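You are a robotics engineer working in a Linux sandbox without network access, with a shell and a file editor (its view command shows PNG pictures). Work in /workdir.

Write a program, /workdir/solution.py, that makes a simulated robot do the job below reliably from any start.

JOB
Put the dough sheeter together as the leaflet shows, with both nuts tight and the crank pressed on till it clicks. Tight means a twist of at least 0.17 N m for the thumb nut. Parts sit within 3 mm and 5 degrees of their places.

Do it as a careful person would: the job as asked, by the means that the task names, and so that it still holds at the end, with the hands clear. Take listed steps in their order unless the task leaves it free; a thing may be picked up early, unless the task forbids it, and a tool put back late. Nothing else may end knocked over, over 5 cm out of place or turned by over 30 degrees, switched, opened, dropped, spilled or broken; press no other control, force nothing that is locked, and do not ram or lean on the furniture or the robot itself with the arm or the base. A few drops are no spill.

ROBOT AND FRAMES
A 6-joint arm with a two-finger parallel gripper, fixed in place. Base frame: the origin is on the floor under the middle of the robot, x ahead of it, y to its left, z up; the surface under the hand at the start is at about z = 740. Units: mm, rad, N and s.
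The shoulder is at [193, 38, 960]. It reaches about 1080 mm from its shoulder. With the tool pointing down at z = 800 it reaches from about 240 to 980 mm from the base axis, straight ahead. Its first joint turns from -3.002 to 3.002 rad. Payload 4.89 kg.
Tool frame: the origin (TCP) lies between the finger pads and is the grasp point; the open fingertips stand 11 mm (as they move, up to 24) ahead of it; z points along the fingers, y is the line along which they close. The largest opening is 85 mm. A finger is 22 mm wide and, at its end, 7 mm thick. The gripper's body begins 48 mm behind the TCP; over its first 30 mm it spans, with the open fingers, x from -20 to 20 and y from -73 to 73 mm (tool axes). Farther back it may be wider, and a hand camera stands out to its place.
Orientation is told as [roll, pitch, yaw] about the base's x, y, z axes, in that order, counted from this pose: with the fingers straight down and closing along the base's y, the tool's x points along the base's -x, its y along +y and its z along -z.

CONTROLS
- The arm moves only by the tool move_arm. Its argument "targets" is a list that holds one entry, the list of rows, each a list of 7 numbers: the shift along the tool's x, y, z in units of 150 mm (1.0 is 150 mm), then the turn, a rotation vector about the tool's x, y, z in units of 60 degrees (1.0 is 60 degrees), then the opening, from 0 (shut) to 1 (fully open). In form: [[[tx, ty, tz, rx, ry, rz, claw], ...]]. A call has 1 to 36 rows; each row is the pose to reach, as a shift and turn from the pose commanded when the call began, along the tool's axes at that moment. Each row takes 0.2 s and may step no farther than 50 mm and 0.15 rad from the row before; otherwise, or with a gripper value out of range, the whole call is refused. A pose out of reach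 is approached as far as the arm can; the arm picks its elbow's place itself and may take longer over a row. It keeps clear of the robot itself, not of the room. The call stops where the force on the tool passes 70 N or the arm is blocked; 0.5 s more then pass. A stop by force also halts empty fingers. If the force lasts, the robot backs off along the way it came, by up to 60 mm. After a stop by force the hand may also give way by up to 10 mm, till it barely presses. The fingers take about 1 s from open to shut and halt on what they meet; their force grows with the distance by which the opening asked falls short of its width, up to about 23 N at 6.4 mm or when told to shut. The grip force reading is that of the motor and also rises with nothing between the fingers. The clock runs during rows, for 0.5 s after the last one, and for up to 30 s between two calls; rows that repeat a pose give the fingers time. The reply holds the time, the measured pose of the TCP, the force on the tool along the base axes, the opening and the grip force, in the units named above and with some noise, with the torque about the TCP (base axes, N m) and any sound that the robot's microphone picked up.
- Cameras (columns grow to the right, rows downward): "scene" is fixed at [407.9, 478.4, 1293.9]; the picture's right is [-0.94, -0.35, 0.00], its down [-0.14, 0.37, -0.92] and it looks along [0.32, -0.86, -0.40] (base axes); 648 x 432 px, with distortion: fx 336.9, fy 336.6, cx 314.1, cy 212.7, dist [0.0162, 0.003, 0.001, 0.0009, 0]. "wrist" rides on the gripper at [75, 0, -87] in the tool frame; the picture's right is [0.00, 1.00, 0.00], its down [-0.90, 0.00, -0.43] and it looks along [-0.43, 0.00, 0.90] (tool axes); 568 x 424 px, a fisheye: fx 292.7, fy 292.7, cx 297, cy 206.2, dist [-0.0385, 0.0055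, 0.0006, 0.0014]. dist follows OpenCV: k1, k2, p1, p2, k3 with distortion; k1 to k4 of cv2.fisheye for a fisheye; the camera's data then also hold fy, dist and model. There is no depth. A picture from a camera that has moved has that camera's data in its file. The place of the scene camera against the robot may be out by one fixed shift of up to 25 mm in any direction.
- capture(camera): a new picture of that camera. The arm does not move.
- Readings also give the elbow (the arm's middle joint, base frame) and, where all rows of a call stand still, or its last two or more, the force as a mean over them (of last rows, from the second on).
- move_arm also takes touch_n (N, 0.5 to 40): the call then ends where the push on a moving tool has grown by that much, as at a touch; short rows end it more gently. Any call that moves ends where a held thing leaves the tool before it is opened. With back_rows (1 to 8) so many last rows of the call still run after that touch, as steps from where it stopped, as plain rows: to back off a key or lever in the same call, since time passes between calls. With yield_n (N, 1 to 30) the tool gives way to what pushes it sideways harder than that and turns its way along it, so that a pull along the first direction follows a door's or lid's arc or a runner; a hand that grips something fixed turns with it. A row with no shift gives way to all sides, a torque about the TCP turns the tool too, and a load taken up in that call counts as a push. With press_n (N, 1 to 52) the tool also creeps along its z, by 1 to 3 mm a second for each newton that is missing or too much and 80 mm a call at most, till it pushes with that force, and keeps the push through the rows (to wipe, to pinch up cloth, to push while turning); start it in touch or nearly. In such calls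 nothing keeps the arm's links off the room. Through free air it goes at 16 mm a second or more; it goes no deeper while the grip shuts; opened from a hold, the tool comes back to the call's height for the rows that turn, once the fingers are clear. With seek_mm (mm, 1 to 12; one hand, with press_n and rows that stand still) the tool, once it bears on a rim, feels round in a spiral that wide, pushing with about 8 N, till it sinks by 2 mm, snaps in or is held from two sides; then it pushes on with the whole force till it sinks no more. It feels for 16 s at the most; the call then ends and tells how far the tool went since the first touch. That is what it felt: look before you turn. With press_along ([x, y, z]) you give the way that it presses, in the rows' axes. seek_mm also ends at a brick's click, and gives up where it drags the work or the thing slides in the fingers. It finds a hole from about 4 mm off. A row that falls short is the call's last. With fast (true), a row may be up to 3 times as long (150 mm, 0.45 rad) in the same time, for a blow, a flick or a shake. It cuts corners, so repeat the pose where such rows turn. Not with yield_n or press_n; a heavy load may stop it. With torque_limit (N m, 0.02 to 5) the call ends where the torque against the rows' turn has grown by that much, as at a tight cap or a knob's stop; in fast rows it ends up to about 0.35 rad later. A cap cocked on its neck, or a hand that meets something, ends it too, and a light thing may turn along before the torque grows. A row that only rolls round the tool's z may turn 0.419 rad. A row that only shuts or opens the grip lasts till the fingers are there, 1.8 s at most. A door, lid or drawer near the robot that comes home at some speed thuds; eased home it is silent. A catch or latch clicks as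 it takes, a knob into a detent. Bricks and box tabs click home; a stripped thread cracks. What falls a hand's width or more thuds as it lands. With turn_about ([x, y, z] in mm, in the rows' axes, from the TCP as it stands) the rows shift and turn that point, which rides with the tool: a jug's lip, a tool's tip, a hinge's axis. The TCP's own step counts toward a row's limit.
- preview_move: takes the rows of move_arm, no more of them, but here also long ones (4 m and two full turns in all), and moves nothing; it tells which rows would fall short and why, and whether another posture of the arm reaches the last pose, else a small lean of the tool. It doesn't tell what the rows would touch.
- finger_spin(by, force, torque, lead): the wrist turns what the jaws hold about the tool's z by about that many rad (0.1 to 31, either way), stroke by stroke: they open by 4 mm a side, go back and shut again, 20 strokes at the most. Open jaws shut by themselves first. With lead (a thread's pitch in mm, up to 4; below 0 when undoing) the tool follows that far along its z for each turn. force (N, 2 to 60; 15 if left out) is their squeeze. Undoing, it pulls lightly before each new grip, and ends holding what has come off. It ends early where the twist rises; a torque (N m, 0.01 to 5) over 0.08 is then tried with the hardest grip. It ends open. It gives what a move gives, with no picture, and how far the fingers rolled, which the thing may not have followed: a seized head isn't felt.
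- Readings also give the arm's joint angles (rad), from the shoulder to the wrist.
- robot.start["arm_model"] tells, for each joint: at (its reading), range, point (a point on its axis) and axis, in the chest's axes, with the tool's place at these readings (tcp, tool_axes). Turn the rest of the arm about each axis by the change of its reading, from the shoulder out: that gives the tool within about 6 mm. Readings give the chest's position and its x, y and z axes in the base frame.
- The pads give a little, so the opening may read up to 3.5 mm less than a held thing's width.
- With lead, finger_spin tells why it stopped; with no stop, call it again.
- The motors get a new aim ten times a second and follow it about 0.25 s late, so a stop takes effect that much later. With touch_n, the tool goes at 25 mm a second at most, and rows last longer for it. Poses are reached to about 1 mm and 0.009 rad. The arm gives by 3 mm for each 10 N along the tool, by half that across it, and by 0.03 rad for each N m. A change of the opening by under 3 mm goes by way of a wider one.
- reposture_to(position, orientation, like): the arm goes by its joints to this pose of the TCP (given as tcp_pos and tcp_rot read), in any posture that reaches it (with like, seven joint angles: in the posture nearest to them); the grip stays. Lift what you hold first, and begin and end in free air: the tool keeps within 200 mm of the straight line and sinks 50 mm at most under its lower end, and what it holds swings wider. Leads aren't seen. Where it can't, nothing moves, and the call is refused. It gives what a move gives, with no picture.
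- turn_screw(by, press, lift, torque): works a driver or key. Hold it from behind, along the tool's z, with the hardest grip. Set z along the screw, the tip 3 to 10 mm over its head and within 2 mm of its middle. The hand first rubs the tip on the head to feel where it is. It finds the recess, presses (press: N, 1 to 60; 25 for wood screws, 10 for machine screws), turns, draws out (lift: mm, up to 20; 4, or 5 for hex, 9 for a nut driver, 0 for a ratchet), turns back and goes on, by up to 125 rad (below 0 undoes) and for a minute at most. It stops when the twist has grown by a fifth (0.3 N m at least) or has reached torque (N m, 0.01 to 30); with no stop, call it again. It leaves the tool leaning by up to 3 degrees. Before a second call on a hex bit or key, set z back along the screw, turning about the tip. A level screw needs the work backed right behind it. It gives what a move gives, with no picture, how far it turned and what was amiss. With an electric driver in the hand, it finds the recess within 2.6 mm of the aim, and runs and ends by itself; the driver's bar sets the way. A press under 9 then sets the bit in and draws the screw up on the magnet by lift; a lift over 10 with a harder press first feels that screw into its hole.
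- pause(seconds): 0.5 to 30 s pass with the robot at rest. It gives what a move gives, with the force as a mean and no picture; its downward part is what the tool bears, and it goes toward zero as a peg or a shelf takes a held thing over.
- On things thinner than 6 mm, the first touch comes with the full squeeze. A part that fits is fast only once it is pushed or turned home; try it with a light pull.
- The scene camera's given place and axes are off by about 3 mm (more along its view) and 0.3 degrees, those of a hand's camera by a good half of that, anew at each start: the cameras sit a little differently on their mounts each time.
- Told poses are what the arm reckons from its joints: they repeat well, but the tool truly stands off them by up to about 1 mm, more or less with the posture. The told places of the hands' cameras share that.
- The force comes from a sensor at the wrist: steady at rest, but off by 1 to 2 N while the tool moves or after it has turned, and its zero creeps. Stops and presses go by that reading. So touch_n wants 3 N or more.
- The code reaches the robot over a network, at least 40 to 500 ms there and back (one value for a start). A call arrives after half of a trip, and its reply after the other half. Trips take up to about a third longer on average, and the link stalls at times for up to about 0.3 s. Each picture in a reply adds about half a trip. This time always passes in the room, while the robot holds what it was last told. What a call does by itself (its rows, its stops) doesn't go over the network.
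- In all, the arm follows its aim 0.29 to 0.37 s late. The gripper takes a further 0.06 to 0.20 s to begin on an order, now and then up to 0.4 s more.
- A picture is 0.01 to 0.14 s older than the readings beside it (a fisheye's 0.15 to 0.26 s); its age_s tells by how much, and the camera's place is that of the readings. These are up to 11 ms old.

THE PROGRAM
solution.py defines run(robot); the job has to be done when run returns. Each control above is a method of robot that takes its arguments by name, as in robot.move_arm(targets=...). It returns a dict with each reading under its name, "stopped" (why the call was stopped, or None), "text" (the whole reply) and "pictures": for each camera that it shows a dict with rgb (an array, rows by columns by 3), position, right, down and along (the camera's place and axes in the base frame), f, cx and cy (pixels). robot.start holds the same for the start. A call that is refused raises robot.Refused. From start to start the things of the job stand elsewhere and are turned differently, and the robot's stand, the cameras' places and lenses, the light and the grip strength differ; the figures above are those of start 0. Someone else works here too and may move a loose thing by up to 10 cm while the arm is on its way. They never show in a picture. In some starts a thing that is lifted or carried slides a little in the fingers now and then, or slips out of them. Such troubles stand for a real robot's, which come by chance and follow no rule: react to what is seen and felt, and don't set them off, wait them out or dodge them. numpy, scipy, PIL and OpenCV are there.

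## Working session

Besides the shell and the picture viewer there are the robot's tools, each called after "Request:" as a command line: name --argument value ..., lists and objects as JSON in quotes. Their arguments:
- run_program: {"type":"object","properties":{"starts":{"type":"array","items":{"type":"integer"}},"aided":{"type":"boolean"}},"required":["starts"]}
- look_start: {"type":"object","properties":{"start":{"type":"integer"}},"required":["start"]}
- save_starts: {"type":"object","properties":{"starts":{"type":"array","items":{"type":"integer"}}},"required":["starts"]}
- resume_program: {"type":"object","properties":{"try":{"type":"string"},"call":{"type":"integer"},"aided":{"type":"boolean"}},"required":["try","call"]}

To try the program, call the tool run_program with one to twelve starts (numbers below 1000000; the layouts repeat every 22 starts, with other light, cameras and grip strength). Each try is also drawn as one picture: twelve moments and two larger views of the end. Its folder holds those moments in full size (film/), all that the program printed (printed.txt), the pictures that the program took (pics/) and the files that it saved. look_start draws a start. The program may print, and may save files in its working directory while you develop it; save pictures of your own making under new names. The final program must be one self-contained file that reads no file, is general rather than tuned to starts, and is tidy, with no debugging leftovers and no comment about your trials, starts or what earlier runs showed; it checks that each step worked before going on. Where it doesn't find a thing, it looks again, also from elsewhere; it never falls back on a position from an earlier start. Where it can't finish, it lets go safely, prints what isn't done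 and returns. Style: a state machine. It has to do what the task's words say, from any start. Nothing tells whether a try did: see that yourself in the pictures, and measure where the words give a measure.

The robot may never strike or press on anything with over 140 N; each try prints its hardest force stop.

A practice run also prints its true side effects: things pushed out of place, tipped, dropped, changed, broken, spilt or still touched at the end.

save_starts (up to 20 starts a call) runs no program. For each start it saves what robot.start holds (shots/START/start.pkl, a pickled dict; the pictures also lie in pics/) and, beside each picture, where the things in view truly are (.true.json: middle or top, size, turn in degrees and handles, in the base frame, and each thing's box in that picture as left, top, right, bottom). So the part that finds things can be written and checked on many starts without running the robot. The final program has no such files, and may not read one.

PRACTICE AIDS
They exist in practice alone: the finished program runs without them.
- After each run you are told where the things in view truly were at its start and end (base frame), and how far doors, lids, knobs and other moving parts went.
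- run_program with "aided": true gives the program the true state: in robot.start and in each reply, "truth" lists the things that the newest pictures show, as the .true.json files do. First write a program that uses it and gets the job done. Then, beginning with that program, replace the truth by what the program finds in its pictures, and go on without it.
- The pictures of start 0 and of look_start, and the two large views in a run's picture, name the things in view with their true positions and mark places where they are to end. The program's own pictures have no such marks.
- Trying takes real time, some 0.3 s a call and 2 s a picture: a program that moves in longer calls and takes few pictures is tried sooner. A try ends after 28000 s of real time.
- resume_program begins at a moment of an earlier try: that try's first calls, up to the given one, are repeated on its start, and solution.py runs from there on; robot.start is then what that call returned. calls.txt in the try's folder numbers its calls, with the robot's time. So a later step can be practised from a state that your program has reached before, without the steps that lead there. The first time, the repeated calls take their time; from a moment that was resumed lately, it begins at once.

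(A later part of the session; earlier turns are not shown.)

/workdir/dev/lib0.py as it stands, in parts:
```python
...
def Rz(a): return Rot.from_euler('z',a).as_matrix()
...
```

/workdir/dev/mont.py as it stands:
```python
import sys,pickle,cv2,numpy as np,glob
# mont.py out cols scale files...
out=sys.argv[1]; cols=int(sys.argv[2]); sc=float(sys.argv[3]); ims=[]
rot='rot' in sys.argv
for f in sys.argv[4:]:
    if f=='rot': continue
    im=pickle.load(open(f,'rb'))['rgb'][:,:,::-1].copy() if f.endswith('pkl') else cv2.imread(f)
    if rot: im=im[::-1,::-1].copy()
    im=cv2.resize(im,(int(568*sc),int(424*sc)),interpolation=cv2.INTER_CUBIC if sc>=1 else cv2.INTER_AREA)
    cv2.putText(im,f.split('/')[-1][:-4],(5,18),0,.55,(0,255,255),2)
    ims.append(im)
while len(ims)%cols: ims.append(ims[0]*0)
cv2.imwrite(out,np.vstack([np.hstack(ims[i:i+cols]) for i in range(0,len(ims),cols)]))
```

Request:
run_program --starts '[0]' --aided true

```text
start 0: the program ran to its end; ended at 273 s after 189 calls; force stops 5, the hardest at 78 N; side effects: none; picture: runs/006_start0/film.png
truly, at the start (base frame, mm): feed table middle [756.0, -345.0, 789.0], turned -127.0 degrees; take-off table middle [663.0, -314.0, 772.0], turned -137.0 degrees; flour pan middle [441.0, -848.0, 751.0], turned -174.0 degrees; bed block middle [878.0, -218.0, 751.0], turned -4.0 degrees; bed block middle [271.0, -442.0, 751.0], turned 109.0 degrees; gap block middle [878.0, -363.0, 761.0], turned 41.0 degrees; gap block middle [223.0, -497.0, 761.0], turned -96.0 degrees; top block middle [350.0, -623.0, 750.0], turned 172.0 degrees; top block middle [152.0, -543.0, 750.0], turned -11.0 degrees; plain roller middle [656.0, -180.0, 774.0], turned -44.0 degrees; drive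 roller middle [592.0, -138.0, 774.0], turned -34.0 degrees; finger guard middle [391.0, -669.0, 776.0], turned -136.0 degrees; cap bar middle [166.0, -607.0, 746.0], turned 131.0 degrees; cap bar middle [109.0, -691.0, 746.0], turned 59.0 degrees; thumb nut middle [430.0, -279.0, 748.0], turned -2.0 degrees; thumb nut middle [332.0, -542.0, 748.0], turned -139.0 degrees
truly, at the end (base frame, mm): feed table middle [756.0, -345.0, 789.0], turned -127.0 degrees; take-off table middle [682.0, -305.0, 772.0], turned -139.0 degrees; flour pan middle [441.0, -848.0, 751.0], turned -174.0 degrees; bed block middle [878.0, -218.0, 751.0], turned -4.0 degrees; bed block middle [271.0, -442.0, 751.0], turned 109.0 degrees; gap block middle [878.0, -363.0, 761.0], turned 41.0 degrees; gap block middle [221.0, -499.0, 761.0], turned -99.0 degrees; top block middle [350.0, -623.0, 750.0], turned 172.0 degrees; top block middle [152.0, -543.0, 750.0], turned -11.0 degrees; plain roller middle [657.0, -180.0, 774.0], turned -46.0 degrees; drive roller middle [592.0, -138.0, 774.0], turned -45.0 degrees; finger guard middle [391.0, -669.0, 776.0], turned -136.0 degrees; cap bar middle [166.0, -607.0, 746.0], turned 131.0 degrees; cap bar middle [109.0, -691.0, 746.0], turned 59.0 degrees; thumb nut middle [430.0, -279.0, 748.0], turned -2.0 degrees; thumb nut middle [332.0, -542.0, 748.0], turned -139.0 degrees
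STOP stopped in row 4: the force on the tool passed its limit at 70 N (the readings are from after the stop); the commanded pose is now the measured one
STOP stopped in row 6: the force on the tool passed its limit at 70 N (the readings are from after the stop); the commanded pose is now the measured one
STOP stopped in row 6: the force on the tool passed its limit at 70 N (the readings are from after the stop); the commanded pose is now the measured one
STOP stopped in row 5: the force on the tool passed its limit at 78 N (the readings are from after the stop); the commanded pose is now the measured one
STOP stopped in row 4: the force on the tool passed its limit at 70 N (the readings are from after the stop); the commanded pose is now the measured one
```

```bash
cd /workdir; python3 - <<'E'
import sys,glob; sys.path.insert(0,'dev')
from lib0 import *
F=np.array([495,-443,740.]); R=Rz(np.radians(-135.7))
for f in sorted(glob.glob('runs/006_start0/snap*.pkl')):
    p=pickle.load(open(f,'rb'))
    if p['last']['stopped'] or p['position'][2]<810: print(f,bool(p['last']['stopped']),'tcp',(R.T@(p['tcp_pos']-F)).round(),p['tcp_rot'],'cam',(R.T@(p['position']-F)).round(),p['last']['wrist_force'],p['last']['moment'])
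E
python3 dev/mont.py v/m.png 3 1.15 runs/006_start0/snap*post.pkl runs/006_start0/snap_01[01]*.pkl rot
```

```text
runs/006_start0/snap_020_gap.pkl False tcp [ 157. -164.   60.] [-0.266, -1.245, 1.986] cam [215. -75.  16.] [-8.6, 19.3, 41.1] [-4.59, -0.63, -0.91]
runs/006_start0/snap_022_gap.pkl True tcp [ 139. -152.   83.] [-0.754, -0.255, -2.712] cam [ 75. -66. 125.] [-9.0, 7.0, 0.3] [-0.49, -0.74, -0.02]
runs/006_start0/snap_036_guard.pkl True tcp [312.  84.  16.] [0.024, -0.33, -0.187] cam [370.   4.  74.] [-1.2, 1.7, 2.8] [0.08, -0.18, 0.02]
runs/006_start0/snap_041_nut.pkl True tcp [  97. -272.  -27.] [0.072, 0.22, -0.325] cam [ 127. -318.   73.] [0.6, 0.4, 0.7] [-0.07, -0.02, 0.0]
runs/006_start0/snap_042_nut.pkl True tcp [  23. -241.    3.] [0.012, -0.01, -0.639] cam [  36. -317.   90.] [-3.6, 2.3, 0.6] [-0.17, -0.15, -0.17]
runs/006_start0/snap_043_nut.pkl False tcp [ -69. -187.   47.] [0.003, -0.786, -0.768] cam [ -65. -302.   56.] [-4.2, 1.9, -0.9] [-0.18, -0.48, 0.05]
runs/006_start0/snap_044_drive.pkl True tcp [-164. -127.   83.] [0.003, 0.443, -0.761] cam [-163. -158.  194.] [0.4, 1.8, -0.2] [-0.16, -0.06, 0.05]
```

View /workdir/v/m.png

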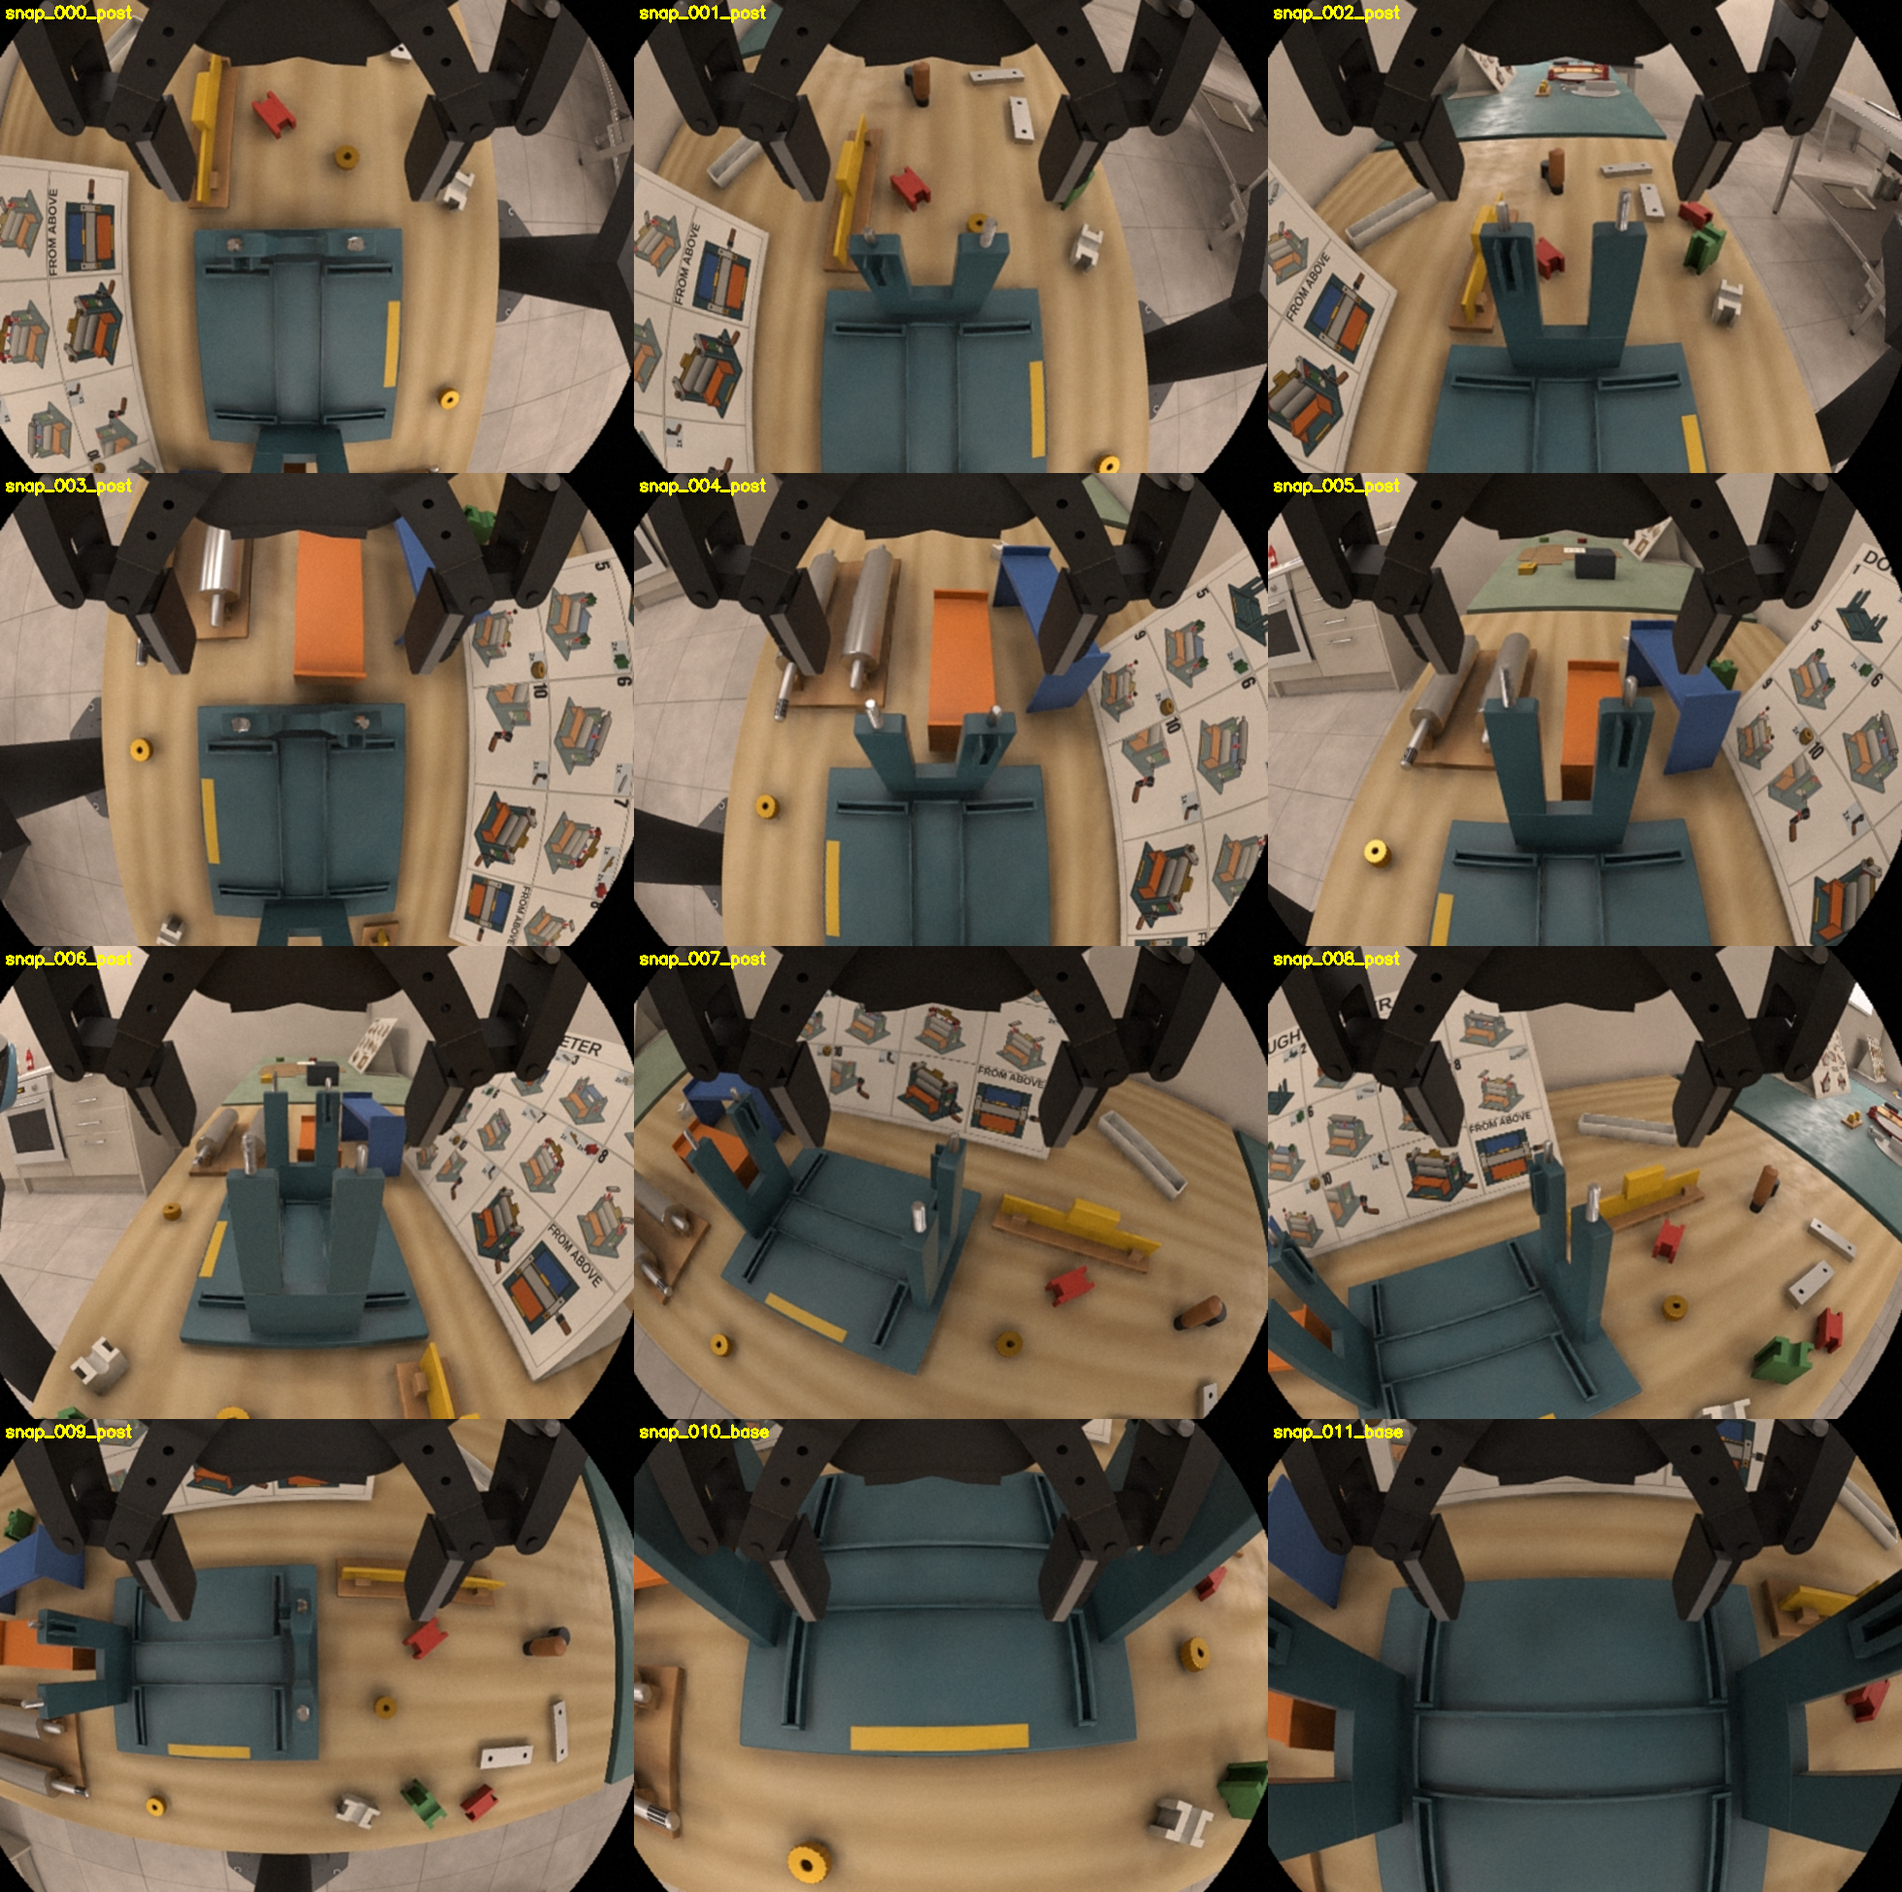

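```bash
cd /workdir; cat > dev/crop.py <<'E'
import sys,pickle,cv2,numpy as np,glob
# crop.py out cols half scale files...   (centre crop, turned upright)
out=sys.argv[1]; cols=int(sys.argv[2]); h=int(sys.argv[3]); sc=float(sys.argv[4]); ims=[]
for f in sys.argv[5:]:
    im=pickle.load(open(f,'rb'))['rgb'][:,:,::-1].copy() if f.endswith('pkl') else cv2.imread(f)
    im=im[206-h*3//4:206+h*3//4,297-h:297+h][::-1,::-1]
    im=cv2.resize(im,None,fx=sc,fy=sc,interpolation=cv2.INTER_CUBIC)
    im=(255*(im/255.)**.75).astype(np.uint8)
    cv2.putText(im,f.split('/')[-1][:-4],(5,18),0,.55,(0,255,255),2)
    ims.append(im)
while len(ims)%cols: ims.append(ims[0]*0)
cv2.imwrite(out,np.vstack([np.hstack(ims[i:i+cols]) for i in range(0,len(ims),cols)]))
E
cd runs/006_start0; python3 ../../dev/crop.py ../../v/m.png 4 80 3 snap*bed.pkl snap*gap.pkl snap*top.pkl snap*cap.pkl;  python3 ../../dev/crop.py ../../v/m2.png 4 120 2 snap*crank.pkl snap*guard.pkl snap*pan.pkl snap*nut.pkl snap*drive.pkl snap*rollers.pkl
```

```text
(no output)
```

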